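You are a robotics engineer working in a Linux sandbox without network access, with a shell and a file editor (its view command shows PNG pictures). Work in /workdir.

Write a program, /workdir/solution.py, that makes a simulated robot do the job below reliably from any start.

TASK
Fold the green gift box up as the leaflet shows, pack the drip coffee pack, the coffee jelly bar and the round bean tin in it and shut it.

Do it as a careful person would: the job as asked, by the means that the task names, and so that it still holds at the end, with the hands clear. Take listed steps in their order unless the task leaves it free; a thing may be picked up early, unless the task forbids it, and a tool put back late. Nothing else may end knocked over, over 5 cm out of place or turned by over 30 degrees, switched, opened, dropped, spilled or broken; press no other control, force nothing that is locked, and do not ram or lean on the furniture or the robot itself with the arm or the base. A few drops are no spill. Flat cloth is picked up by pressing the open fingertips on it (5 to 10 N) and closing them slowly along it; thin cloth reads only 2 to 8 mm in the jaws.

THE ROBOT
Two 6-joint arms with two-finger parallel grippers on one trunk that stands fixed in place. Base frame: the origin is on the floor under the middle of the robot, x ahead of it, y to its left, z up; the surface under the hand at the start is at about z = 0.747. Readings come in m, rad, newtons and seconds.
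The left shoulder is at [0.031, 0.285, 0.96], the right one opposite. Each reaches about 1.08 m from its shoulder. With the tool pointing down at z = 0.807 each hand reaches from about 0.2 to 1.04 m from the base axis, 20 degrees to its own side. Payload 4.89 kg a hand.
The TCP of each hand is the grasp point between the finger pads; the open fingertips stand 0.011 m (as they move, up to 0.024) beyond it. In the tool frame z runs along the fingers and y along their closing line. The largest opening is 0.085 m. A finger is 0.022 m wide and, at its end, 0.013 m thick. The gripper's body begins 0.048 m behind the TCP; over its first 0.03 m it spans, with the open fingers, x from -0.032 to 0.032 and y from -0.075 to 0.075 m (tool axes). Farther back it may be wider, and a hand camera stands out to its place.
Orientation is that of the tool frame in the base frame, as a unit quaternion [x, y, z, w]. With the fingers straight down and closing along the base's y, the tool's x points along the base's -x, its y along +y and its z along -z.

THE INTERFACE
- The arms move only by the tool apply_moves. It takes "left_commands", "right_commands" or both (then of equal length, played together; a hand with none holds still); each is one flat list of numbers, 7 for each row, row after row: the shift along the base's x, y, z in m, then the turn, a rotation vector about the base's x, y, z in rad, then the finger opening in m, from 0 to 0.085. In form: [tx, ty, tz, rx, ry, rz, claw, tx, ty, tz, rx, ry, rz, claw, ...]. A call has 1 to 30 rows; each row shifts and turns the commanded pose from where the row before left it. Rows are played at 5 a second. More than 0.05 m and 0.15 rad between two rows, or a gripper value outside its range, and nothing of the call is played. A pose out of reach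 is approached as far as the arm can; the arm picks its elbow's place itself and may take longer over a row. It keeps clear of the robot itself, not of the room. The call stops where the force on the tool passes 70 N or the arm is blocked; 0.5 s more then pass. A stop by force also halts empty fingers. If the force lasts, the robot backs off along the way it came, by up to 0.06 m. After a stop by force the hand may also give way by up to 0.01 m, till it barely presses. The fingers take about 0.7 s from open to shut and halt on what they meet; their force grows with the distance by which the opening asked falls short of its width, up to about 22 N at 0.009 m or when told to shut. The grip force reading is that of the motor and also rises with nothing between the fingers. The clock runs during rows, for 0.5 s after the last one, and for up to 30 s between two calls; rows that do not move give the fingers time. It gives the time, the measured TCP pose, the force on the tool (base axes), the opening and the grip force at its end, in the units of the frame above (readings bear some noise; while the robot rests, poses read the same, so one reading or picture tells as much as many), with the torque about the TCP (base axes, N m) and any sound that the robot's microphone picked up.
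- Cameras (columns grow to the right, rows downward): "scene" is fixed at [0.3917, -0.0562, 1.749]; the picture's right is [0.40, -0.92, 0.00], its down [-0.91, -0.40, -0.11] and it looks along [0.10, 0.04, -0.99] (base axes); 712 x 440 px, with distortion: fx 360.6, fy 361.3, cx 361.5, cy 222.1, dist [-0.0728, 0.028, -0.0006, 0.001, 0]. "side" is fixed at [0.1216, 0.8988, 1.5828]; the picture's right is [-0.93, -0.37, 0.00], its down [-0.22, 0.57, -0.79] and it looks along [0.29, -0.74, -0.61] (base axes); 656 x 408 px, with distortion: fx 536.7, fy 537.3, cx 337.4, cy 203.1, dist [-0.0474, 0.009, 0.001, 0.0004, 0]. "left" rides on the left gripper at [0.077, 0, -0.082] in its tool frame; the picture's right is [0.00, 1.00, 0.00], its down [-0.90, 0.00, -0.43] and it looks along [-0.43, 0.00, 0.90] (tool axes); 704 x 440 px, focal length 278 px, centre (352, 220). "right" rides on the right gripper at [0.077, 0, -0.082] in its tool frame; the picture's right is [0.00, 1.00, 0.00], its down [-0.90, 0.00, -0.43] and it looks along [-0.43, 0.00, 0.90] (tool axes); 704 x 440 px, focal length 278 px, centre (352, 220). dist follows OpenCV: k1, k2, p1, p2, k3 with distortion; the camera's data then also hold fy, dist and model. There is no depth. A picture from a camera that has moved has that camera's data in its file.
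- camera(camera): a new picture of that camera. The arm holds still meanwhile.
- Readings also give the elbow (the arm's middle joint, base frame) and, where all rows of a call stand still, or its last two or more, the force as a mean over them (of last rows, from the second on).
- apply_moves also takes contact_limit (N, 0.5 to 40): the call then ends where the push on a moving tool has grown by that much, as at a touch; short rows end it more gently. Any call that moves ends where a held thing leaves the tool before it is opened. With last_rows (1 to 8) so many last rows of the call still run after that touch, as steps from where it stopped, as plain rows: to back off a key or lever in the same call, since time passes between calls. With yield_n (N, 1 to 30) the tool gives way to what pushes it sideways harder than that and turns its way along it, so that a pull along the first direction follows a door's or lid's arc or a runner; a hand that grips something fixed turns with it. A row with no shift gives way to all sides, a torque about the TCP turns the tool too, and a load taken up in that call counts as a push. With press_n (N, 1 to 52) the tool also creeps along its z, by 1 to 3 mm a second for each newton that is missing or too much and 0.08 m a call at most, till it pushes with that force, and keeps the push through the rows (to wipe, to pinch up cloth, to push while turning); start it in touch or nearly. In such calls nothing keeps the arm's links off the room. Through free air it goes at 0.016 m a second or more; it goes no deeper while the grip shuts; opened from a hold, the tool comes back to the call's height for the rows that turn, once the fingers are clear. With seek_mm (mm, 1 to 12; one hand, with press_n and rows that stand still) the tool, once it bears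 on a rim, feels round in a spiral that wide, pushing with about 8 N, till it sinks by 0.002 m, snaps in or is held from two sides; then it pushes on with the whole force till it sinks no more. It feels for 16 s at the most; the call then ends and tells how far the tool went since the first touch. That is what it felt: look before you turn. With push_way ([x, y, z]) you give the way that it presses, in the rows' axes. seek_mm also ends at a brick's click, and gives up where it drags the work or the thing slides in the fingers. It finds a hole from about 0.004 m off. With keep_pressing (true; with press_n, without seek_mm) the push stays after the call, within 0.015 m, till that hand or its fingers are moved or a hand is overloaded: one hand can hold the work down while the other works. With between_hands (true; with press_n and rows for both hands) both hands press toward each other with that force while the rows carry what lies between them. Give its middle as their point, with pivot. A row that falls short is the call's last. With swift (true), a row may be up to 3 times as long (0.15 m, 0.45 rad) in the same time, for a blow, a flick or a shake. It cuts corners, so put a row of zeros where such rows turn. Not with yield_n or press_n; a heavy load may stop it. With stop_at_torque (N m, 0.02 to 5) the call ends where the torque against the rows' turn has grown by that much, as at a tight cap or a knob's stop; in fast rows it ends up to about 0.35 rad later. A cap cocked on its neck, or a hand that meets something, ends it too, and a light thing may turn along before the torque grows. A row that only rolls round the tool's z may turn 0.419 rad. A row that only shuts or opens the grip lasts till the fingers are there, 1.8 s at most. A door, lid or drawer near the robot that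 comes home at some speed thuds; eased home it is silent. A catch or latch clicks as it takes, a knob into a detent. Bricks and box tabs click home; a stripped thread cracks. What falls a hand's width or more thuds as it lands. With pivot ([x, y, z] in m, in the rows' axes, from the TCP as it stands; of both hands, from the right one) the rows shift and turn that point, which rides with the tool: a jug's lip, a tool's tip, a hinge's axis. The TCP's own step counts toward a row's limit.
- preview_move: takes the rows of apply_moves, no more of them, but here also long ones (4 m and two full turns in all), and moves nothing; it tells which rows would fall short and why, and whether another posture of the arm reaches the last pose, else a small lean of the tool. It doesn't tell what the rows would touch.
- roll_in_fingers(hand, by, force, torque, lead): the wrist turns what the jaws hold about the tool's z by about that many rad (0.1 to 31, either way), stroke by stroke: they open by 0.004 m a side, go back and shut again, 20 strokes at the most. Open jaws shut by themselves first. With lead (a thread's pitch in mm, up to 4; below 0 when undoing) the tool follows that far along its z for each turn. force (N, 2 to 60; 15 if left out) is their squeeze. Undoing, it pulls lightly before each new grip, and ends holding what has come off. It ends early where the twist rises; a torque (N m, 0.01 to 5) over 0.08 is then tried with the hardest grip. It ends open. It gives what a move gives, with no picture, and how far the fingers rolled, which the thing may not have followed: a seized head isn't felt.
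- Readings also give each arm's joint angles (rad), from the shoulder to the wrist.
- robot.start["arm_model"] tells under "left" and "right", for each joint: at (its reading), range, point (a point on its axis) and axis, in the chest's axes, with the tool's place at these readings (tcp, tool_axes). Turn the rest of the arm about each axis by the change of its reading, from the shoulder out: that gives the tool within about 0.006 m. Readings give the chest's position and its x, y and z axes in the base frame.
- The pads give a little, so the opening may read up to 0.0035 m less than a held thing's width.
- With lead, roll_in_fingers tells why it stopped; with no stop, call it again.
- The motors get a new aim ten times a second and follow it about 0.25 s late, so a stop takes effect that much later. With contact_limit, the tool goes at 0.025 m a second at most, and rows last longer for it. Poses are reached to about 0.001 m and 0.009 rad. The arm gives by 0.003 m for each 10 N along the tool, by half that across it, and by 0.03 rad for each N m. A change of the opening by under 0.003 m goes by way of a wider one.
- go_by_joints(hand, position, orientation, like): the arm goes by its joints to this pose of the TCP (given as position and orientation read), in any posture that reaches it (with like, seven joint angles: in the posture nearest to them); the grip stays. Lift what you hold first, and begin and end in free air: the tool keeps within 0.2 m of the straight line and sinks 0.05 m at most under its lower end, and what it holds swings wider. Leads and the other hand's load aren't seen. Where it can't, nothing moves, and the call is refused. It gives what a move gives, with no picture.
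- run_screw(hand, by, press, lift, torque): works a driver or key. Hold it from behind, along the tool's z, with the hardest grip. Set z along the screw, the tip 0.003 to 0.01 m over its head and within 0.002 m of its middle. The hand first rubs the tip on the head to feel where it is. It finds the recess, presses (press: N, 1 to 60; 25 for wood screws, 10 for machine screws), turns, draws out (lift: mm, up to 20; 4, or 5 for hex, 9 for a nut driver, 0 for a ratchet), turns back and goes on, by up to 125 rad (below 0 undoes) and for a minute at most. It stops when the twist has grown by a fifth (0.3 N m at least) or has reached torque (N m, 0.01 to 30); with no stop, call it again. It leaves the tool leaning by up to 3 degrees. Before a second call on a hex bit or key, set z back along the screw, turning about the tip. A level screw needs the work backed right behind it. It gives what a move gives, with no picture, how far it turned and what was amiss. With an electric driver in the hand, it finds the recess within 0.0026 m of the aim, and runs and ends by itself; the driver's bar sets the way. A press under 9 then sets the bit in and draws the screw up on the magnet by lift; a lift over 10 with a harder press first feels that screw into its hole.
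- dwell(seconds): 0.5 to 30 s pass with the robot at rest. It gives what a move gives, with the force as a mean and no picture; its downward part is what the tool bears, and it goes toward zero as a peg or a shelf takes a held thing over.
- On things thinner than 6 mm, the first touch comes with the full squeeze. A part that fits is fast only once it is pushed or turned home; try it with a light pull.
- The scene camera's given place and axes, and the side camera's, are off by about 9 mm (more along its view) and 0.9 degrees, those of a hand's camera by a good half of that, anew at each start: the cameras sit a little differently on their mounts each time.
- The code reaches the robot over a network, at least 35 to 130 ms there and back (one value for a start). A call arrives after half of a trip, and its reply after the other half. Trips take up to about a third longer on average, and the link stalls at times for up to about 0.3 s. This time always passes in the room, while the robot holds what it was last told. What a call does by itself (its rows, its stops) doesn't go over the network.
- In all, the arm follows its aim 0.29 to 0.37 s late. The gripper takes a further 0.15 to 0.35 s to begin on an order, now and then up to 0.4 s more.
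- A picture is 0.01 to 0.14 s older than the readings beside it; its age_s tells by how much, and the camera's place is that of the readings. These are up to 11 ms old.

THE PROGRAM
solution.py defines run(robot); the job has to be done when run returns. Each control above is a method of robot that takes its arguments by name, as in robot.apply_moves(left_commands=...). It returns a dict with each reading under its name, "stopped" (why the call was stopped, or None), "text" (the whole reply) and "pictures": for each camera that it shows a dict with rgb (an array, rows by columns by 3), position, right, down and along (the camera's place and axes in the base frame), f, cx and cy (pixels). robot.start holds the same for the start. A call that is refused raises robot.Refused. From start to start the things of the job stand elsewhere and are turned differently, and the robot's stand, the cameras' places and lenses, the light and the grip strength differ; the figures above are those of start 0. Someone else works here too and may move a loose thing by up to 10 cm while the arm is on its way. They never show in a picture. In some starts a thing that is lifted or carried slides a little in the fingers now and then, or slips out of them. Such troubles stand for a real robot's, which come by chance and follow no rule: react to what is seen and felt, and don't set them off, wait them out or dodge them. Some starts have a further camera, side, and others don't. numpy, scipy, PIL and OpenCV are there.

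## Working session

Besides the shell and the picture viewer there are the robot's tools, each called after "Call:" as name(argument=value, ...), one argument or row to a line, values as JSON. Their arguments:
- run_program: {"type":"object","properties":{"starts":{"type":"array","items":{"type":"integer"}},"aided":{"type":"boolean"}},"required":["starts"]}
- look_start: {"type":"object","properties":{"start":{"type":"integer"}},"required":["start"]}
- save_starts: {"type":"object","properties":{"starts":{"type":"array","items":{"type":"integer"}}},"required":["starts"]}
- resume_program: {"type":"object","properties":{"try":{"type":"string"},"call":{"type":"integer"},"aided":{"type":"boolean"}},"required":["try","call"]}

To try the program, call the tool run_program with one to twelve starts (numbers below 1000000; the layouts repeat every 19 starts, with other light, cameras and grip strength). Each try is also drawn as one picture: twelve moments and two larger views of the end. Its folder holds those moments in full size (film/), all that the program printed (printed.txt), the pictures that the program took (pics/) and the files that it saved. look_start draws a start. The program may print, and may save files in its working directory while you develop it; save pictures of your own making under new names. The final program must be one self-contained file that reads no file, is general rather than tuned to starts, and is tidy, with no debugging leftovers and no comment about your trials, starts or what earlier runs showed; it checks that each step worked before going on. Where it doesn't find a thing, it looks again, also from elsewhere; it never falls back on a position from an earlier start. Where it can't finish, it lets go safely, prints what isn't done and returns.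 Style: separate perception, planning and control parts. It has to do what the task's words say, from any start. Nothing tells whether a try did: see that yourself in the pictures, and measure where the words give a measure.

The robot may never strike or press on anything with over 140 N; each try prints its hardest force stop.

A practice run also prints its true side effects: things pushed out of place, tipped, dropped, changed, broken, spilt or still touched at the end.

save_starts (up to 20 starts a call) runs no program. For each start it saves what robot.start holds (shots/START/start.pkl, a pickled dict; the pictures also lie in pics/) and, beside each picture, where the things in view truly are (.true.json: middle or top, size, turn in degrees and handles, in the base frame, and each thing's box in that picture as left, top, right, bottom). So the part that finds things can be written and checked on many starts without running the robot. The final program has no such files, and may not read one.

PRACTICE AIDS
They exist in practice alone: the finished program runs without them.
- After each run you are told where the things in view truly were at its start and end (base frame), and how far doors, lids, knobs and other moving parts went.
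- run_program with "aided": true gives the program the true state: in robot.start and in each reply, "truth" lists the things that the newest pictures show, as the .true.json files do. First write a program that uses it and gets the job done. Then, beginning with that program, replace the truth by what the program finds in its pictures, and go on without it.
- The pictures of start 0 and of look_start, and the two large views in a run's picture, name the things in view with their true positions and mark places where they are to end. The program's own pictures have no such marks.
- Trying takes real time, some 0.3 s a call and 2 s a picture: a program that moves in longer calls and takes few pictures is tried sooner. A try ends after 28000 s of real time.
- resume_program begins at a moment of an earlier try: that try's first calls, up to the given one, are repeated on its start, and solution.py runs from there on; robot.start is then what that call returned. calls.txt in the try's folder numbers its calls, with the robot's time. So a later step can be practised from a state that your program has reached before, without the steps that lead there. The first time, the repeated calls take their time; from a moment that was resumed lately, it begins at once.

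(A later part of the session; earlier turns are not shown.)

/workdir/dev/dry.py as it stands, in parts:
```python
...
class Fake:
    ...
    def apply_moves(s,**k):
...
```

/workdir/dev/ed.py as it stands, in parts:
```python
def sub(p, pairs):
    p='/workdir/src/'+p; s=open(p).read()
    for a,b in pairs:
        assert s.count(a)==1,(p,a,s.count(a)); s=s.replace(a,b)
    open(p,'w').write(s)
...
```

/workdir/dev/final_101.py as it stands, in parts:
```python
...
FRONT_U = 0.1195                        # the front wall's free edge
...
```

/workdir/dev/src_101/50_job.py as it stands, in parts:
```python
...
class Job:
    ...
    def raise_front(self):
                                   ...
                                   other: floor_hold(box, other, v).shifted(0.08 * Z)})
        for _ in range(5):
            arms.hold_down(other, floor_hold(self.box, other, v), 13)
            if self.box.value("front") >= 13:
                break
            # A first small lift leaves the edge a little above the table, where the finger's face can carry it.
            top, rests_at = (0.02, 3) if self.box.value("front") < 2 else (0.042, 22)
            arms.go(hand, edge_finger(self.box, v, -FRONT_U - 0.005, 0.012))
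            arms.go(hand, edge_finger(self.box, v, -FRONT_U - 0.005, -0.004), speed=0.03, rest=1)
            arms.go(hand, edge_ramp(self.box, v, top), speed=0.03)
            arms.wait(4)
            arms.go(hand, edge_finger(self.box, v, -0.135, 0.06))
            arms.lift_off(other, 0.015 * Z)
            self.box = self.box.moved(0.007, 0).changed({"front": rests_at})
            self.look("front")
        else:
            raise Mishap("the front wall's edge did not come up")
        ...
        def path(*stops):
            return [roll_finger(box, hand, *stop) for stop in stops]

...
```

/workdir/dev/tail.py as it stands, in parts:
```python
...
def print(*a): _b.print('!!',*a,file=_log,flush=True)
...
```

Call:
resume_program(
  try="102_start379",
  call=67,
)

```text
start 379: the program ran to its end; ended at 393 s after 221 calls; force stops 13, the hardest at 70 N; side effects: none; picture: runs/105_start379/film.png
truly, at the start (base frame, m): green gift box middle [0.549, 0.041, 0.748], turned -150.0 degrees; drip coffee pack middle [0.638, 0.278, 0.758], turned 162.0 degrees; green gift box inside top [0.551, 0.038, 0.749], turned -150.0 degrees; coffee jelly bar middle [0.491, 0.367, 0.757], turned 136.0 degrees; round bean tin middle [0.599, -0.309, 0.758], turned 116.0 degrees; green gift box right lid wing middle [0.546, -0.164, 0.748], turned to 0.0 degrees (shut 90.0, open 0.0); green gift box right back ear middle [0.495, -0.09, 0.748], turned to 0.0 degrees (shut 90.0, open 0.0); green gift box lid middle [0.637, -0.109, 0.748], turned to -0.0 degrees (shut 90.0, open 0.0); green gift box back wall middle [0.593, -0.034, 0.748], turned to -0.0 degrees (shut 90.0, open 0.0); green gift box tuck flap middle [0.68, -0.181, 0.748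], turned to -0.0 degrees (shut 90.0, open 0.0); green gift box right outer wall middle [0.443, -0.021, 0.748], turned to -0.0 degrees (shut 90.0, open 0.0); green gift box right wall top middle [0.413, -0.038, 0.748], turned to -0.0 degrees (shut 90.0, open 0.0); green gift box right inner wall middle [0.384, -0.056, 0.748], turned to -0.0 degrees (shut 90.0, open 0.0); green gift box left lid wing middle [0.73, -0.056, 0.748], turned to 0.0 degrees (shut 90.0, open 0.0); green gift box left back ear middle [0.69, 0.024, 0.748], turned to 0.0 degrees (shut 90.0, open 0.0); green gift box left front ear middle [0.602, 0.173, 0.748], turned to -0.0 degrees (shut 90.0, open 0.0)
truly, at the end (base frame, m): green gift box middle [0.563, 0.046, 0.748], turned -150.0 degrees; drip coffee pack middle [0.69, 0.353, 0.758], turned -180.0 degrees; green gift box inside top [0.565, 0.043, 0.749], turned -150.0 degrees; coffee jelly bar middle [0.488, 0.417, 0.757], turned 180.0 degrees; round bean tin middle [0.599, -0.309, 0.758], turned 116.0 degrees; green gift box front wall middle [0.519, 0.122, 0.748], turned to -0.0 degrees (shut 90.0, open 0.0); green gift box back wall middle [0.607, -0.03, 0.748], turned to 0.0 degrees (shut 90.0, open 0.0); green gift box left front ear middle [0.618, 0.178, 0.748], turned to 0.0 degrees (shut 90.0, open 0.0); green gift box left back ear middle [0.704, 0.028, 0.748], turned to 0.0 degrees (shut 90.0, open 0.0); green gift box left outer wall middle [0.669, 0.108, 0.748], turned to 0.0 degrees (shut 90.0, open 0.0); green gift box lid middle [0.65, -0.105, 0.748], turned to -0.0 degrees (shut 90.0, open 0.0); green gift box right front ear middle [0.422, 0.064, 0.748], turned to 0.0 degrees (shut 90.0, open 0.0); green gift box right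 back ear middle [0.508, -0.085, 0.748], turned to 0.0 degrees (shut 90.0, open 0.0); green gift box left wall top middle [0.699, 0.125, 0.748], turned to -0.0 degrees (shut 90.0, open 0.0); green gift box right outer wall middle [0.456, -0.015, 0.748], turned to 0.0 degrees (shut 90.0, open 0.0); green gift box left lid wing middle [0.743, -0.053, 0.748], turned to 0.0 degrees (shut 90.0, open 0.0)
truly, parts that move: green gift box right lid wing turns from 90 (shut) to 0 (open) degrees: 0 at the start, 0 to 0 on the way, 0 at the end; green gift box right back ear turns from 90 (shut) to 0 (open) degrees: 0 at the start, 0 to 0 on the way, 0 at the end; green gift box lid turns from 90 (shut) to 0 (open) degrees: -0 at the start, -0 to -0 on the way, -0 at the end; green gift box back wall turns from 90 (shut) to 0 (open) degrees: -0 at the start, -0 to -0 on the way, 0 at the end; green gift box tuck flap turns from 90 (shut) to 0 (open) degrees: -0 at the start, -0 to -0 on the way, -0 at the end; green gift box right outer wall turns from 90 (shut) to 0 (open) degrees: -0 at the start, -0 to -0 on the way, 0 at the end; green gift box right wall top turns from 90 (shut) to 0 (open) degrees: -0 at the start, -0 to -0 on the way, -0 at the end; green gift box right inner wall turns from 90 (shut) to 0 (open) degrees: -0 at the start, -0 to -0 on the way, -0 at the end
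down 0.016199999999999992
down 0.016699999999999937
down 0.015000000000000013
3 16 stopped in row 4 (left hand): the force on the tool passed its limit at 70 N (the readings [0.5094, 0.1765, 0.7709] [-0.2, 0.5, 1.2]
3 21 stopped in row 4 (left hand): the force on the tool passed its limit at 70 N (the readings [0.5081, 0.1771, 0.7709] [0.2, -0.4, 0.6]
3 22 stopped in row 4 (left hand): the force on the tool passed its limit at 70 N (the readings [0.5081, 0.1771, 0.7709] [-0.5, -0.7, 1.1]
3 31 stopped in row 4 (left hand): the force on the tool passed its limit at 70 N (the readings [0.5076, 0.1776, 0.7707] [-1.1, 0.7, 2.8]
3 41 stopped in row 4 (left hand): the force on the tool passed its limit at 70 N (the readings [0.5075, 0.178, 0.7709] [-0.4, -0.6, 0.3]
3 44 stopped in row 4 (left hand): the force on the tool passed its limit at 70 N (the readings [0.5067, 0.1774, 0.771] [-0.4, 0.4, 0.8]
3 46 stopped in row 4 (left hand): the force on the tool passed its limit at 70 N (the readings [0.5058, 0.1775, 0.7708] [-0.2, 0.3, 0.8]
3 47 stopped in row 4 (left hand): the force on the tool passed its limit at 70 N (the readings [0.5059, 0.177, 0.7709] [-0.8, -0.1, 0.0]
rows 3 stops 8 of 80 Fz [ 0.  10.2 14.4] down 0.015800000000000036
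down 0.015800000000000036
down 0.016900000000000026
down 0.015000000000000013
2 3 stopped in row 3 (left hand): the force on the tool passed its limit at 70 N (the readings [0.5065, 0.1775, 0.7709] [-0.7, 0.5, 0.2]
2 9 stopped in row 3 (left hand): the force on the tool passed its limit at 70 N (the readings [0.5081, 0.1762, 0.7708] [-0.1, 0.0, 0.1]
2 17 stopped in row 3 (left hand): the force on the tool passed its limit at 70 N (the readings [0.508, 0.1758, 0.7709] [1.2, 0.1, 0.2]
2 18 stopped in row 3 (left hand): the force on the tool passed its limit at 70 N (the readings [0.5078, 0.1769, 0.7709] [0.3, -0.6, 1.6]
2 25 stopped in row 3 (left hand): the force on the tool passed its limit at 70 N (the readings [0.5074, 0.1775, 0.7711] [0.3, -0.4, 1.4]
rows 2 stops 5 of 30 Fz [ 0.1   9.45 13.2 ] down 0.015000000000000013
```

```bash
cd /workdir; cat > solution.py <<'E'
import numpy as np
def run(robot):
    z0=0.747-0.004+0.024; rng=np.random.default_rng(0)
    for n,count in((4,90),):
        stops=0; fs=[]
        for i in range(count):
            d=rng.uniform(-0.0005,0.0005,2)
            r=robot.apply_moves(left_commands=[d[0],d[1],0.016,0,0,0,0]+[0]*14)
            down=r['left_position'][2]-z0
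            r=robot.apply_moves(left_commands=[-d[0]/2,-d[1]/2,-(down-0.007)/2,0,0,0,0]*2+[0,0,-0.007/n,0,0,0,0]*n+[0]*7)
            fs.append(r['left_force'][2])
            if r['stopped']: stops+=1; print(n,i,r['stopped'][:90],r['left_position'],r['left_force'])
        print('rows',n,'stops',stops,'of',count,'Fz',np.percentile(fs,[0,50,100]),'down',down)
    robot.apply_moves(left_commands=[0,0,0.04,0,0,0,0],right_commands=[0,0,0.04,0,0,0,0])
E
```

```text
(no output)
```

Call:
resume_program(
  try="102_start379",
  call=67,
)

```text
start 379: the program ran to its end; ended at 397 s after 181 calls; force stops 0; side effects: none; picture: runs/106_start379/film.png
truly, at the start (base frame, m): green gift box middle [0.549, 0.041, 0.748], turned -150.0 degrees; drip coffee pack middle [0.638, 0.278, 0.758], turned 162.0 degrees; green gift box inside top [0.551, 0.038, 0.749], turned -150.0 degrees; coffee jelly bar middle [0.491, 0.367, 0.757], turned 136.0 degrees; round bean tin middle [0.599, -0.309, 0.758], turned 116.0 degrees; green gift box right lid wing middle [0.546, -0.164, 0.748], turned to 0.0 degrees (shut 90.0, open 0.0); green gift box right back ear middle [0.495, -0.09, 0.748], turned to 0.0 degrees (shut 90.0, open 0.0); green gift box lid middle [0.637, -0.109, 0.748], turned to -0.0 degrees (shut 90.0, open 0.0); green gift box back wall middle [0.593, -0.034, 0.748], turned to -0.0 degrees (shut 90.0, open 0.0); green gift box tuck flap middle [0.68, -0.181, 0.748], turned to -0.0 degrees (shut 90.0, open 0.0); green gift box right outer wall middle [0.443, -0.021, 0.748], turned to -0.0 degrees (shut 90.0, open 0.0); green gift box right wall top middle [0.413, -0.038, 0.748], turned to -0.0 degrees (shut 90.0, open 0.0);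 green gift box right inner wall middle [0.384, -0.056, 0.748], turned to -0.0 degrees (shut 90.0, open 0.0); green gift box left lid wing middle [0.73, -0.056, 0.748], turned to 0.0 degrees (shut 90.0, open 0.0); green gift box left back ear middle [0.69, 0.024, 0.748], turned to 0.0 degrees (shut 90.0, open 0.0); green gift box left front ear middle [0.602, 0.173, 0.748], turned to -0.0 degrees (shut 90.0, open 0.0)
truly, at the end (base frame, m): green gift box middle [0.549, 0.041, 0.748], turned -150.0 degrees; drip coffee pack middle [0.69, 0.353, 0.758], turned -180.0 degrees; green gift box inside top [0.551, 0.038, 0.749], turned -150.0 degrees; coffee jelly bar middle [0.488, 0.417, 0.757], turned 180.0 degrees; round bean tin middle [0.599, -0.309, 0.758], turned 116.0 degrees; green gift box back wall middle [0.594, -0.034, 0.748], turned to 0.0 degrees (shut 90.0, open 0.0); green gift box front wall middle [0.505, 0.117, 0.748], turned to -0.0 degrees (shut 90.0, open 0.0); green gift box left back ear middle [0.69, 0.024, 0.748], turned to 0.0 degrees (shut 90.0, open 0.0); green gift box left front ear middle [0.603, 0.173, 0.748], turned to 0.0 degrees (shut 90.0, open 0.0); green gift box left outer wall middle [0.655, 0.104, 0.748], turned to 0.0 degrees (shut 90.0, open 0.0); green gift box lid middle [0.638, -0.109, 0.748], turned to -0.0 degrees (shut 90.0, open 0.0); green gift box left wall top middle [0.685, 0.121, 0.748], turned to -0.0 degrees (shut 90.0, open 0.0); green gift box right back ear middle [0.495, -0.09, 0.748], turned to 0.0 degrees (shut 90.0, open 0.0); green gift box left lid wing middle [0.73, -0.056, 0.748], turned to 0.0 degrees (shut 90.0, open 0.0); green gift box right front ear middle [0.408, 0.059, 0.748], turned to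 -0.0 degrees (shut 90.0, open 0.0); green gift box right outer wall middle [0.443, -0.021, 0.748], turned to 0.0 degrees (shut 90.0, open 0.0)
truly, parts that move: green gift box right lid wing turns from 90 (shut) to 0 (open) degrees: 0 at the start, 0 to 0 on the way, 0 at the end; green gift box right back ear turns from 90 (shut) to 0 (open) degrees: 0 at the start, 0 to 0 on the way, 0 at the end; green gift box lid turns from 90 (shut) to 0 (open) degrees: -0 at the start, -0 to -0 on the way, -0 at the end; green gift box back wall turns from 90 (shut) to 0 (open) degrees: -0 at the start, -0 to -0 on the way, 0 at the end; green gift box tuck flap turns from 90 (shut) to 0 (open) degrees: -0 at the start, -0 to -0 on the way, -0 at the end; green gift box right outer wall turns from 90 (shut) to 0 (open) degrees: -0 at the start, -0 to -0 on the way, 0 at the end; green gift box right wall top turns from 90 (shut) to 0 (open) degrees: -0 at the start, -0 to -0 on the way, -0 at the end; green gift box right inner wall turns from 90 (shut) to 0 (open) degrees: -0 at the start, -0 to -0 on the way, -0 at the end
rows 4 stops 0 of 90 Fz [ 5.4 10.8 17. ] down 0.016000000000000014
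```

```bash
cd /workdir; cp dev/final_101.py solution.py; sed -n 290,375p src/50_job.py
```

```text
        """Slides and turns the blank by its front wall to where both hands can work on it."""
        goal = self.layout.folding_place(self.box)
        route = self.layout.route(self.box, goal)
        hand = "left" if np.mean([stop.point(-FLOOR_U, 0, 0)[1] for stop in route]) > goal.y else "right"
        span = route[-1].yaw - route[0].yaw
        roll = min((-90, 90), key=lambda roll: abs(wrap(self.box.yaw - SIDE[hand] * roll) + span / 2))
        self.arms.go(OTHER[hand], lookout(goal, OTHER[hand], 0.33))
        self.hold_front(hand, 90, out=0, roll=roll)
        self.slide(self.layout.route(self.box, goal))
        self.expect({"front": 55})
        self.look("front")
        check(distance(self.box, goal) < 0.03 and abs(self.box.yaw) < 5, "the blank did not arrive")

    def slide(self, route):
        """Takes the box by its pinched front wall through these places, and lets go."""
        grip = self.arms.aim[self.holder]
        self.arms.go(self.holder, [carried(grip, self.box, stop) for stop in route], speed=0.08, spin=25)
        self.box = replace(self.box, x=route[-1].x, y=route[-1].y, yaw=wrap(route[-1].yaw))
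        self.let_front_go()
        self.park()

    def fold_walls(self):
        """Sets both creases by folding them far past upright and waiting, since the card springs back. The back
        crease is folded by carrying the floor over it while the lid is held flat."""
        arms, hand, other = self.arms, "right", "left"
        self.hold_front(hand, 90)
        if self.box.value("back") < 50:
            arms.go(other, lid_hold(self.box, other).shifted(0.13 * Z))
            arms.hold_down(other, lid_hold(self.box, other), 15)
            flip = floor_flip(self.box, hand)
            arms.go(hand, flip, speed=0.15)
            arms.wait(9)
            arms.go(hand, flip[:6:-1], speed=0.15)
            arms.lift_off(other)
            arms.shift(other, vec(0, 0.15, 0.12))
            self.park(other)
            arms.go(hand, flip[6::-1], speed=0.15)
            self.check_hold()
            self.expect({"back": 60})
            self.look("back")
        overfold = [front_grip(self.box, hand, wall) for wall in (90, 105, 120, 136.5)]
        arms.go(hand, overfold, speed=0.1)
        arms.wait(9)
        arms.go(hand, overfold[::-1], speed=0.1)
        self.let_front_go()
        self.expect({"front": 80})
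        self.look("front", "back")
        check(self.box.value("front") > 70 and self.box.value("back") > 48, "the walls did not stay up")

    # ---- The side walls

    def fold_ears(self, hand):
        arms, s = self.arms, SIDE[hand]
        self.hold_front(OTHER[hand], 80)
        ears = {wall: f"{hand} {wall} ear" for wall in ("front", "back")}
        arms.go(hand, self.box.hand((-0.05, s * 0.22, 0.2), DOWN))
        for wall, ear in ears.items():
            if self.box.value(ear) < 65:
                sweep, way = ear_sweep(self.box, hand, wall), self.box.way
                arms.go(hand, [sweep[0].shifted(way(0, s * 0.07, 0.09)), sweep[0].shifted(way(0, s * 0.045, 0.015)),
                               sweep[0]])
                arms.go(hand, sweep[1:], speed=0.1)
                arms.wait(7)
                arms.go(hand, [sweep[-2], sweep[-3], sweep[-3].shifted(way(0, s * 0.02, 0.005)),
                               sweep[-3].shifted(way(-0.02, s * 0.06, 0.07))])
                self.expect({ear: 80})
        arms.shift(hand, 0.08 * Z)
        self.park(hand)
        self.look(*ears.values(), "back")
        check(all(self.box.value(ear) >= 65 for ear in ears.values()), f"the {hand} ears did not stay in")

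    def raise_side(self, hand):
        """Tips the box a little to get a finger under the side strip, and folds that upright."""
        arms, other, s = self.arms, OTHER[hand], SIDE[hand]
        self.hold_front(other, 80)
        box, level = self.box, arms.aim[other]

        def arc(*stops):
            return [strip_finger(box, hand, *stop) for stop in stops]

        arms.go(hand, arc((0.2, 35), (0.16, 7)))
        arms.go(other, level.turned(turn(box.way(1, 0, 0), s * 8), box.point(0, -s * FLOOR_V, 0)), speed=0.1)
        arms.go(hand, arc((0.14, 8), (0.12, 10)), speed=0.1)
        arms.go(other, level, speed=0.1)
        # The finger keeps near the strip's free end until that is steeper than the hand, or it jams on a knuckle.
        rise = arc((0.11, 15), (0.107, 25), (0.104, 42), (0.09, 58), (0.07, 70), (0.054, 79), (0.047, 91, 38))
```

```bash
cd /workdir; python3 - <<'E'
import sys; sys.path.insert(0,'dev')
from ed import *
sub('50_job.py',[("-FRONT_U - 0.005, -0.004), speed=0.03, rest=1)","-FRONT_U - 0.005, -0.004), speed=0.008, rest=1)")])
E
dev/build.sh final; python3 dev/lint.py | grep -v "unused local"; python3 -c "import solution; print('ok')"; diff solution.py dev/final_101.py; cp solution.py dev/final_107.py; rm -rf dev/src_107; cp -r src dev/src_107
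```

```text
unused globals set()
prints ['print(f"Trouble: {mishap}.")', 'print(f"Could not {what}: {mishap}.")', 'print("Not done: " + "; ".join(what for what, _, _ in steps[done:]) + ".")', 'print("The box is folded, packed and shut.")']
False 1847 lines
ok
1435c1435
<             arms.go(hand, edge_finger(self.box, v, -FRONT_U - 0.005, -0.004), speed=0.008, rest=1)
---
>             arms.go(hand, edge_finger(self.box, v, -FRONT_U - 0.005, -0.004), speed=0.03, rest=1)
```

Call:
run_program(
  starts=[387,388,389,390,391,392,393,394,395,396,397,398],
  aided=false,
)

```text
start 387: the program ran to its end; ended at 777 s after 486 calls; force stops 0; side effects: none; picture: runs/107_start387/film.png
truly, at the start (base frame, m): green gift box middle [0.696, 0.031, 0.748], turned -69.0 degrees; drip coffee pack middle [0.672, 0.372, 0.758], turned 31.0 degrees; green gift box inside top [0.7, 0.033, 0.749], turned -69.0 degrees; coffee jelly bar middle [0.81, 0.257, 0.757], turned 35.0 degrees; round bean tin middle [0.635, -0.395, 0.758], turned -12.0 degrees; green gift box left inner wall middle [0.628, 0.21, 0.748], turned to 0.0 degrees (shut 90.0, open 0.0); green gift box right front ear middle [0.656, -0.105, 0.748], turned to -0.0 degrees (shut 90.0, open 0.0); green gift box right inner wall middle [0.764, -0.147, 0.748], turned to 0.0 degrees (shut 90.0, open 0.0); green gift box left wall top middle [0.64, 0.178, 0.748], turned to 0.0 degrees (shut 90.0, open 0.0); green gift box right wall top middle [0.752, -0.116, 0.748], turned to 0.0 degrees (shut 90.0, open 0.0); green gift box left outer wall middle [0.653, 0.146, 0.748], turned to -0.0 degrees (shut 90.0, open 0.0); green gift box right outer wall middle [0.74, -0.084, 0.748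], turned to -0.0 degrees (shut 90.0, open 0.0); green gift box left front ear middle [0.575, 0.106, 0.748], turned to -0.0 degrees (shut 90.0, open 0.0); green gift box left back ear middle [0.737, 0.168, 0.748], turned to 0.0 degrees (shut 90.0, open 0.0); green gift box front wall middle [0.614, 0.0, 0.748], turned to 0.0 degrees (shut 90.0, open 0.0); green gift box right back ear middle [0.817, -0.044, 0.748], turned to 0.0 degrees (shut 90.0, open 0.0)
truly, at the end (base frame, m): green gift box middle [0.652, 0.065, 0.748], turned -88.0 degrees; drip coffee pack middle [0.655, 0.118, 0.76], turned 1.0 degrees; green gift box inside top [0.656, 0.065, 0.749], turned -88.0 degrees; coffee jelly bar middle [0.655, 0.007, 0.759], turned 0.0 degrees; green gift box left wall top middle [0.649, 0.154, 0.812], turned to 88.7 degrees (shut 90.0, open 0.0); green gift box right wall top middle [0.656, -0.024, 0.812], turned to 88.4 degrees (shut 90.0, open 0.0); green gift box left lid wing middle [0.648, 0.148, 0.788], turned to 89.0 degrees (shut 90.0, open 0.0); green gift box right lid wing middle [0.655, -0.018, 0.788], turned to 89.0 degrees (shut 90.0, open 0.0); green gift box left outer wall middle [0.648, 0.156, 0.78], turned to 89.6 degrees (shut 90.0, open 0.0); green gift box right outer wall middle [0.656, -0.026, 0.78], turned to 89.6 degrees (shut 90.0, open 0.0); green gift box left inner wall middle [0.649, 0.151, 0.781], turned to 90.6 degrees (shut 90.0, open 0.0); green gift box left back ear middle [0.679, 0.155, 0.778], turned to 89.5 degrees (shut 90.0, open 0.0); green gift box right inner wall middle [0.656, -0.021, 0.781], turned to 90.9 degrees (shut 90.0, open 0.0); green gift box right front ear middle [0.625, -0.025, 0.779], turned to 89.5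 degrees (shut 90.0, open 0.0); green gift box left front ear middle [0.617, 0.152, 0.779], turned to 89.5 degrees (shut 90.0, open 0.0); green gift box right back ear middle [0.687, -0.022, 0.778], turned to 89.5 degrees (shut 90.0, open 0.0)
truly, parts that move: green gift box left inner wall turns from 90 (shut) to 0 (open) degrees: 0 at the start, 0 to 101.7 on the way, 90.6 at the end; green gift box right front ear turns from 90 (shut) to 0 (open) degrees: -0 at the start, -0 to 134.8 on the way, 89.5 at the end; green gift box right inner wall turns from 90 (shut) to 0 (open) degrees: 0 at the start, 0 to 94.5 on the way, 90.9 at the end; green gift box left wall top turns from 90 (shut) to 0 (open) degrees: 0 at the start, 0 to 103.5 on the way, 88.7 at the end; green gift box right wall top turns from 90 (shut) to 0 (open) degrees: 0 at the start, 0 to 103.5 on the way, 88.4 at the end; green gift box left outer wall turns from 90 (shut) to 0 (open) degrees: -0 at the start, -0.5 to 91.3 on the way, 89.6 at the end; green gift box right outer wall turns from 90 (shut) to 0 (open) degrees: -0 at the start, -0.5 to 90.8 on the way, 89.6 at the end; green gift box left front ear turns from 90 (shut) to 0 (open) degrees: -0 at the start, -0 to 134.8 on the way, 89.5 at the end
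The box is folded, packed and shut.

start 388: the program ran to its end; ended at 798 s after 502 calls; force stops 0; side effects: none; picture: runs/107_start388/film.png
truly, at the start (base frame, m): green gift box middle [0.707, 0.159, 0.748], turned -61.0 degrees; drip coffee pack middle [0.71, 0.468, 0.758], turned -36.0 degrees; green gift box inside top [0.71, 0.161, 0.749], turned -61.0 degrees; coffee jelly bar middle [0.882, 0.33, 0.759], turned -61.0 degrees; round bean tin middle [0.702, -0.23, 0.758], turned -28.0 degrees; green gift box left inner wall middle [0.613, 0.326, 0.748], turned to -0.0 degrees (shut 90.0, open 0.0); green gift box right front ear middle [0.687, 0.018, 0.748], turned to -0.0 degrees (shut 90.0, open 0.0); green gift box left wall top middle [0.63, 0.296, 0.748], turned to -0.0 degrees (shut 90.0, open 0.0); green gift box left outer wall middle [0.646, 0.267, 0.748], turned to 0.0 degrees (shut 90.0, open 0.0); green gift box left front ear middle [0.576, 0.216, 0.748], turned to 0.0 degrees (shut 90.0, open 0.0); green gift box front wall middle [0.63, 0.116, 0.748], turned to 0.0 degrees (shut 90.0, open 0.0); green gift box right wall top middle [0.784, 0.022, 0.748], turned to -0.0 degrees (shut 90.0, open 0.0); green gift box right inner wall middle [0.8, -0.007, 0.748], turned to -0.0 degrees (shut 90.0, open 0.0); green gift box right outer wall middle [0.767, 0.052, 0.748], turned to -0.0 degrees (shut 90.0, open 0.0); green gift box left back ear middle [0.726, 0.3, 0.748], turned to 0.0 degrees (shut 90.0, open 0.0)
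truly, at the end (base frame, m): green gift box middle [0.601, 0.065, 0.748], turned -92.0 degrees; drip coffee pack middle [0.603, 0.116, 0.76], turned -2.0 degrees; green gift box inside top [0.605, 0.065, 0.749], turned -92.0 degrees; coffee jelly bar middle [0.597, 0.007, 0.759], turned -2.0 degrees; round bean tin middle [0.6, 0.059, 0.76], turned -31.0 degrees; green gift box right wall top middle [0.598, -0.024, 0.812], turned to 88.5 degrees (shut 90.0, open 0.0); green gift box left wall top middle [0.603, 0.154, 0.812], turned to 88.6 degrees (shut 90.0, open 0.0); green gift box right lid wing middle [0.598, -0.018, 0.788], turned to 89.0 degrees (shut 90.0, open 0.0); green gift box left lid wing middle [0.603, 0.148, 0.788], turned to 89.0 degrees (shut 90.0, open 0.0); green gift box right outer wall middle [0.598, -0.026, 0.78], turned to 89.6 degrees (shut 90.0, open 0.0); green gift box left outer wall middle [0.603, 0.156, 0.78], turned to 89.6 degrees (shut 90.0, open 0.0); green gift box right inner wall middle [0.598, -0.021, 0.781], turned to 90.8 degrees (shut 90.0, open 0.0); green gift box right back ear middle [0.629, -0.024, 0.778], turned to 89.5 degrees (shut 90.0, open 0.0); green gift box left inner wall middle [0.603, 0.151, 0.781], turned to 90.8 degrees (shut 90.0, open 0.0); green gift box right front ear middle [0.567, -0.023, 0.778], turned to 89.5 degrees (shut 90.0, open 0.0); green gift box left front ear middle [0.572, 0.155, 0.778], turned to 89.5 degrees (shut 90.0, open 0.0)
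truly, parts that move: green gift box left inner wall turns from 90 (shut) to 0 (open) degrees: -0 at the start, -0 to 106.3 on the way, 90.8 at the end; green gift box right front ear turns from 90 (shut) to 0 (open) degrees: -0 at the start, -0.4 to 131.6 on the way, 89.5 at the end; green gift box left wall top turns from 90 (shut) to 0 (open) degrees: -0 at the start, -0.3 to 101.9 on the way, 88.6 at the end; green gift box left outer wall turns from 90 (shut) to 0 (open) degrees: 0 at the start, 0 to 90.9 on the way, 89.6 at the end; green gift box left front ear turns from 90 (shut) to 0 (open) degrees: 0 at the start, 0 to 132.9 on the way, 89.5 at the end; green gift box front wall turns from 90 (shut) to 0 (open) degrees: 0 at the start, -24.7 to 136.4 on the way, 90 at the end; green gift box right wall top turns from 90 (shut) to 0 (open) degrees: -0 at the start, -0 to 101.5 on the way, 88.5 at the end; green gift box right inner wall turns from 90 (shut) to 0 (open) degrees: -0 at the start, -0 to 105.8 on the way, 90.8 at the end
The box is folded, packed and shut.

start 389: the program ran to its end; ended at 768 s after 498 calls; force stops 0; side effects: none; picture: runs/107_start389/film.png
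truly, at the start (base frame, m): green gift box middle [0.751, -0.027, 0.748], turned -83.0 degrees; drip coffee pack middle [0.823, 0.254, 0.758], turned -75.0 degrees; green gift box inside top [0.755, -0.027, 0.749], turned -83.0 degrees; coffee jelly bar middle [0.685, 0.323, 0.757], turned 58.0 degrees; round bean tin middle [0.788, -0.318, 0.758], turned 115.0 degrees; green gift box right inner wall middle [0.775, -0.217, 0.748], turned to 0.0 degrees (shut 90.0, open 0.0); green gift box right wall top middle [0.771, -0.183, 0.748], turned to 0.0 degrees (shut 90.0, open 0.0); green gift box right front ear middle [0.679, -0.15, 0.748], turned to -0.0 degrees (shut 90.0, open 0.0); green gift box right outer wall middle [0.766, -0.149, 0.748], turned to -0.0 degrees (shut 90.0, open 0.0); green gift box left front ear middle [0.651, 0.074, 0.748], turned to -0.0 degrees (shut 90.0, open 0.0); green gift box right back ear middle [0.851, -0.129, 0.748], turned to 0.0 degrees (shut 90.0, open 0.0); green gift box left inner wall middle [0.727, 0.162, 0.748], turned to 0.0 degrees (shut 90.0, open 0.0); green gift box left wall top middle [0.731, 0.129, 0.748], turned to 0.0 degrees (shut 90.0, open 0.0); green gift box front wall middle [0.664, -0.038, 0.748], turned to 0.0 degrees (shut 90.0, open 0.0); green gift box left outer wall middle [0.736, 0.095, 0.748], turned to -0.0 degrees (shut 90.0, open 0.0); leaflet middle [1.009, -0.46, 0.88], turned -90.0 degrees
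truly, at the end (base frame, m): green gift box middle [0.651, 0.065, 0.748], turned -91.0 degrees; drip coffee pack middle [0.653, 0.117, 0.76], turned -1.0 degrees; green gift box inside top [0.655, 0.065, 0.749], turned -91.0 degrees; coffee jelly bar middle [0.652, 0.006, 0.759], turned 0.0 degrees; round bean tin middle [0.648, 0.057, 0.76], turned 112.0 degrees; green gift box right wall top middle [0.65, -0.024, 0.812], turned to 88.2 degrees (shut 90.0, open 0.0); green gift box left wall top middle [0.652, 0.154, 0.812], turned to 88.8 degrees (shut 90.0, open 0.0); green gift box right lid wing middle [0.65, -0.018, 0.788], turned to 89.0 degrees (shut 90.0, open 0.0); green gift box left lid wing middle [0.652, 0.148, 0.788], turned to 89.0 degrees (shut 90.0, open 0.0); green gift box right outer wall middle [0.65, -0.026, 0.78], turned to 89.6 degrees (shut 90.0, open 0.0); green gift box left outer wall middle [0.652, 0.156, 0.78], turned to 89.6 degrees (shut 90.0, open 0.0); green gift box right inner wall middle [0.65, -0.021, 0.781], turned to 91.2 degrees (shut 90.0, open 0.0); green gift box left inner wall middle [0.652, 0.151, 0.781], turned to 90.6 degrees (shut 90.0, open 0.0); green gift box right front ear middle [0.619, -0.023, 0.779], turned to 89.5 degrees (shut 90.0, open 0.0); green gift box left front ear middle [0.62, 0.154, 0.779], turned to 89.5 degrees (shut 90.0, open 0.0); green gift box left back ear middle [0.683, 0.154, 0.778], turned to 89.5 degrees (shut 90.0, open 0.0)
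truly, parts that move: green gift box right inner wall turns from 90 (shut) to 0 (open) degrees: 0 at the start, 0 to 101.2 on the way, 91.2 at the end; green gift box right wall top turns from 90 (shut) to 0 (open) degrees: 0 at the start, -0.2 to 102.9 on the way, 88.2 at the end; green gift box right front ear turns from 90 (shut) to 0 (open) degrees: -0 at the start, -0 to 136.5 on the way, 89.5 at the end; green gift box right outer wall turns from 90 (shut) to 0 (open) degrees: -0 at the start, -0.1 to 91.3 on the way, 89.6 at the end; green gift box left front ear turns from 90 (shut) to 0 (open) degrees: -0 at the start, -0 to 132 on the way, 89.5 at the end; green gift box right back ear turns from 90 (shut) to 0 (open) degrees: 0 at the start, 0 to 140.7 on the way, 89.5 at the end; green gift box left inner wall turns from 90 (shut) to 0 (open) degrees: 0 at the start, 0 to 105.4 on the way, 90.6 at the end; green gift box left wall top turns from 90 (shut) to 0 (open) degrees: 0 at the start, 0 to 103 on the way, 88.8 at the end
Trouble: the coffee jelly bar is not in the fingers.
The box is folded, packed and shut.

start 390: the program ran to its end; ended at 836 s after 522 calls; force stops 1, the hardest at 70 N; side effects: none; picture: runs/107_start390/film.png
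truly, at the start (base frame, m): green gift box middle [0.677, -0.052, 0.748], turned -98.0 degrees; drip coffee pack middle [0.665, 0.262, 0.758], turned 97.0 degrees; green gift box inside top [0.681, -0.052, 0.749], turned -98.0 degrees; coffee jelly bar middle [0.722, 0.346, 0.757], turned -180.0 degrees; round bean tin middle [0.62, -0.37, 0.758], turned -73.0 degrees; green gift box right front ear middle [0.575, -0.151, 0.748], turned to -0.0 degrees (shut 90.0, open 0.0); green gift box right inner wall middle [0.649, -0.241, 0.748], turned to 0.0 degrees (shut 90.0, open 0.0); green gift box right wall top middle [0.654, -0.207, 0.748], turned to 0.0 degrees (shut 90.0, open 0.0); green gift box right outer wall middle [0.659, -0.173, 0.748], turned to -0.0 degrees (shut 90.0, open 0.0); green gift box left inner wall middle [0.705, 0.137, 0.748], turned to 0.0 degrees (shut 90.0, open 0.0); green gift box left wall top middle [0.7, 0.104, 0.748], turned to 0.0 degrees (shut 90.0, open 0.0); green gift box front wall middle [0.59, -0.039, 0.748], turned to 0.0 degrees (shut 90.0, open 0.0); green gift box right back ear middle [0.746, -0.176, 0.748], turned to 0.0 degrees (shut 90.0, open 0.0); green gift box left outer wall middle [0.695, 0.07, 0.748], turned to -0.0 degrees (shut 90.0, open 0.0); green gift box left front ear middle [0.608, 0.073, 0.748], turned to -0.0 degrees (shut 90.0, open 0.0); green gift box left back ear middle [0.779, 0.048, 0.748], turned to 0.0 degrees (shut 90.0, open 0.0)
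truly, at the end (base frame, m): green gift box middle [0.654, 0.071, 0.748], turned -92.0 degrees; drip coffee pack middle [0.658, 0.12, 0.76], turned 178.0 degrees; green gift box inside top [0.658, 0.071, 0.749], turned -92.0 degrees; round bean tin middle [0.653, 0.06, 0.76], turned -78.0 degrees; green gift box right wall top middle [0.651, -0.018, 0.812], turned to 87.6 degrees (shut 90.0, open 0.0); green gift box left wall top middle [0.656, 0.159, 0.812], turned to 88.3 degrees (shut 90.0, open 0.0); green gift box right lid wing middle [0.65, -0.012, 0.788], turned to 89.0 degrees (shut 90.0, open 0.0); green gift box left lid wing middle [0.656, 0.154, 0.788], turned to 89.0 degrees (shut 90.0, open 0.0); green gift box right outer wall middle [0.651, -0.02, 0.78], turned to 89.6 degrees (shut 90.0, open 0.0); green gift box left outer wall middle [0.656, 0.162, 0.78], turned to 89.6 degrees (shut 90.0, open 0.0); green gift box right inner wall middle [0.651, -0.015, 0.781], turned to 91.8 degrees (shut 90.0, open 0.0); green gift box left inner wall middle [0.656, 0.156, 0.781], turned to 91.1 degrees (shut 90.0, open 0.0); green gift box left front ear middle [0.625, 0.16, 0.779], turned to 89.5 degrees (shut 90.0, open 0.0); green gift box right back ear middle [0.682, -0.019, 0.778], turned to 89.5 degrees (shut 90.0, open 0.0); green gift box right front ear middle [0.619, -0.017, 0.779], turned to 89.5 degrees (shut 90.0, open 0.0); green gift box left back ear middle [0.687, 0.158, 0.778], turned to 89.5 degrees (shut 90.0, open 0.0)
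truly, parts that move: green gift box right front ear turns from 90 (shut) to 0 (open) degrees: -0 at the start, -0 to 135.3 on the way, 89.5 at the end; green gift box right inner wall turns from 90 (shut) to 0 (open) degrees: 0 at the start, 0 to 92.7 on the way, 91.8 at the end; green gift box right wall top turns from 90 (shut) to 0 (open) degrees: 0 at the start, 0 to 103.4 on the way, 87.6 at the end; green gift box right outer wall turns from 90 (shut) to 0 (open) degrees: -0 at the start, -0 to 91 on the way, 89.6 at the end; green gift box left inner wall turns from 90 (shut) to 0 (open) degrees: 0 at the start, 0 to 93.9 on the way, 91.1 at the end; green gift box left wall top turns from 90 (shut) to 0 (open) degrees: 0 at the start, 0 to 103.7 on the way, 88.3 at the end; green gift box front wall turns from 90 (shut) to 0 (open) degrees: 0 at the start, -27.1 to 136.2 on the way, 89.3 at the end; green gift box right back ear turns from 90 (shut) to 0 (open) degrees: 0 at the start, 0 to 136.8 on the way, 89.5 at the end
Trouble: the coffee jelly bar is not in the fingers.
Trouble: stopped in row 6 (left hand): the force on the tool passed its limit at 70 N (the readings are from after the stop).
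The box is folded, packed and shut.

start 391: the program ran to its end; ended at 752 s after 469 calls; force stops 0; side effects: none; picture: runs/107_start391/film.png
truly, at the start (base frame, m): green gift box middle [0.502, 0.049, 0.748], turned -98.0 degrees; drip coffee pack middle [0.675, 0.518, 0.758], turned 150.0 degrees; green gift box inside top [0.506, 0.048, 0.749], turned -98.0 degrees; coffee jelly bar middle [0.648, 0.374, 0.757], turned -29.0 degrees; round bean tin middle [0.498, -0.275, 0.758], turned -62.0 degrees; green gift box right inner wall middle [0.476, -0.141, 0.748], turned to 0.0 degrees (shut 90.0, open 0.0); green gift box right wall top middle [0.481, -0.107, 0.748], turned to 0.0 degrees (shut 90.0, open 0.0); green gift box right back ear middle [0.572, -0.075, 0.748], turned to 0.0 degrees (shut 90.0, open 0.0); green gift box right outer wall middle [0.485, -0.073, 0.748], turned to -0.0 degrees (shut 90.0, open 0.0); green gift box right lid wing middle [0.662, -0.081, 0.748], turned to 0.0 degrees (shut 90.0, open 0.0); green gift box right front ear middle [0.401, -0.052, 0.748], turned to -0.0 degrees (shut 90.0, open 0.0); green gift box left inner wall middle [0.528, 0.238, 0.748], turned to 0.0 degrees (shut 90.0, open 0.0); green gift box back wall middle [0.589, 0.037, 0.748], turned to -0.0 degrees (shut 90.0, open 0.0); green gift box left wall top middle [0.523, 0.205, 0.748], turned to 0.0 degrees (shut 90.0, open 0.0); green gift box lid middle [0.675, 0.025, 0.748], turned to -0.0 degrees (shut 90.0, open 0.0); green gift box left front ear middle [0.432, 0.173, 0.748], turned to -0.0 degrees (shut 90.0, open 0.0)
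truly, at the end (base frame, m): green gift box middle [0.603, 0.066, 0.748], turned -93.0 degrees; drip coffee pack middle [0.607, 0.118, 0.76], turned 176.0 degrees; green gift box inside top [0.607, 0.065, 0.749], turned -93.0 degrees; coffee jelly bar middle [0.596, 0.008, 0.759], turned -6.0 degrees; round bean tin middle [0.6, 0.057, 0.76], turned -67.0 degrees; green gift box right wall top middle [0.597, -0.023, 0.812], turned to 87.3 degrees (shut 90.0, open 0.0); green gift box left wall top middle [0.608, 0.154, 0.812], turned to 88.3 degrees (shut 90.0, open 0.0); green gift box right lid wing middle [0.598, -0.017, 0.787], turned to 89.0 degrees (shut 90.0, open 0.0); green gift box right outer wall middle [0.597, -0.025, 0.78], turned to 89.6 degrees (shut 90.0, open 0.0); green gift box left lid wing middle [0.607, 0.148, 0.788], turned to 89.0 degrees (shut 90.0, open 0.0); green gift box right inner wall middle [0.598, -0.02, 0.781], turned to 92.1 degrees (shut 90.0, open 0.0); green gift box right back ear middle [0.628, -0.025, 0.778], turned to 89.5 degrees (shut 90.0, open 0.0); green gift box left outer wall middle [0.608, 0.157, 0.78], turned to 89.6 degrees (shut 90.0, open 0.0); green gift box right front ear middle [0.566, -0.021, 0.779], turned to 89.5 degrees (shut 90.0, open 0.0); green gift box left inner wall middle [0.608, 0.151, 0.781], turned to 91.1 degrees (shut 90.0, open 0.0); green gift box left front ear middle [0.576, 0.156, 0.779], turned to 89.5 degrees (shut 90.0, open 0.0)
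truly, parts that move: green gift box right inner wall turns from 90 (shut) to 0 (open) degrees: 0 at the start, 0 to 92.7 on the way, 92.1 at the end; green gift box right wall top turns from 90 (shut) to 0 (open) degrees: 0 at the start, -0.2 to 102.3 on the way, 87.3 at the end; green gift box right back ear turns from 90 (shut) to 0 (open) degrees: 0 at the start, 0 to 140.3 on the way, 89.5 at the end; green gift box right outer wall turns from 90 (shut) to 0 (open) degrees: -0 at the start, -0 to 91.7 on the way, 89.6 at the end; green gift box right lid wing turns from 90 (shut) to 0 (open) degrees: 0 at the start, -8 to 92.4 on the way, 89 at the end; green gift box right front ear turns from 90 (shut) to 0 (open) degrees: -0 at the start, -0 to 137.7 on the way, 89.5 at the end; green gift box left inner wall turns from 90 (shut) to 0 (open) degrees: 0 at the start, 0 to 92.1 on the way, 91.1 at the end; green gift box back wall turns from 90 (shut) to 0 (open) degrees: -0 at the start, -0.1 to 134.1 on the way, 90.2 at the end
The box is folded, packed and shut.

start 392: the program ran to its end; ended at 838 s after 563 calls; force stops 0; side effects: none; picture: runs/107_start392/film.png
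truly, at the start (base frame, m): green gift box middle [0.662, 0.08, 0.748], turned -96.0 degrees; drip coffee pack middle [0.75, 0.351, 0.758], turned -55.0 degrees; green gift box inside top [0.666, 0.08, 0.749], turned -96.0 degrees; coffee jelly bar middle [0.854, 0.253, 0.757], turned 98.0 degrees; round bean tin middle [0.706, -0.396, 0.758], turned 154.0 degrees; green gift box right inner wall middle [0.642, -0.11, 0.748], turned to 0.0 degrees (shut 90.0, open 0.0); green gift box left front ear middle [0.588, 0.202, 0.748], turned to -0.0 degrees (shut 90.0, open 0.0); green gift box left inner wall middle [0.683, 0.27, 0.748], turned to 0.0 degrees (shut 90.0, open 0.0); green gift box right wall top middle [0.645, -0.076, 0.748], turned to 0.0 degrees (shut 90.0, open 0.0); green gift box left wall top middle [0.679, 0.236, 0.748], turned to 0.0 degrees (shut 90.0, open 0.0); green gift box left outer wall middle [0.675, 0.202, 0.748], turned to -0.0 degrees (shut 90.0, open 0.0); green gift box right outer wall middle [0.649, -0.042, 0.748], turned to -0.0 degrees (shut 90.0, open 0.0); green gift box right back ear middle [0.736, -0.042, 0.748], turned to 0.0 degrees (shut 90.0, open 0.0); green gift box right front ear middle [0.564, -0.023, 0.748], turned to -0.0 degrees (shut 90.0, open 0.0); green gift box front wall middle [0.575, 0.089, 0.748], turned to 0.0 degrees (shut 90.0, open 0.0); green gift box left back ear middle [0.76, 0.183, 0.748], turned to 0.0 degrees (shut 90.0, open 0.0)
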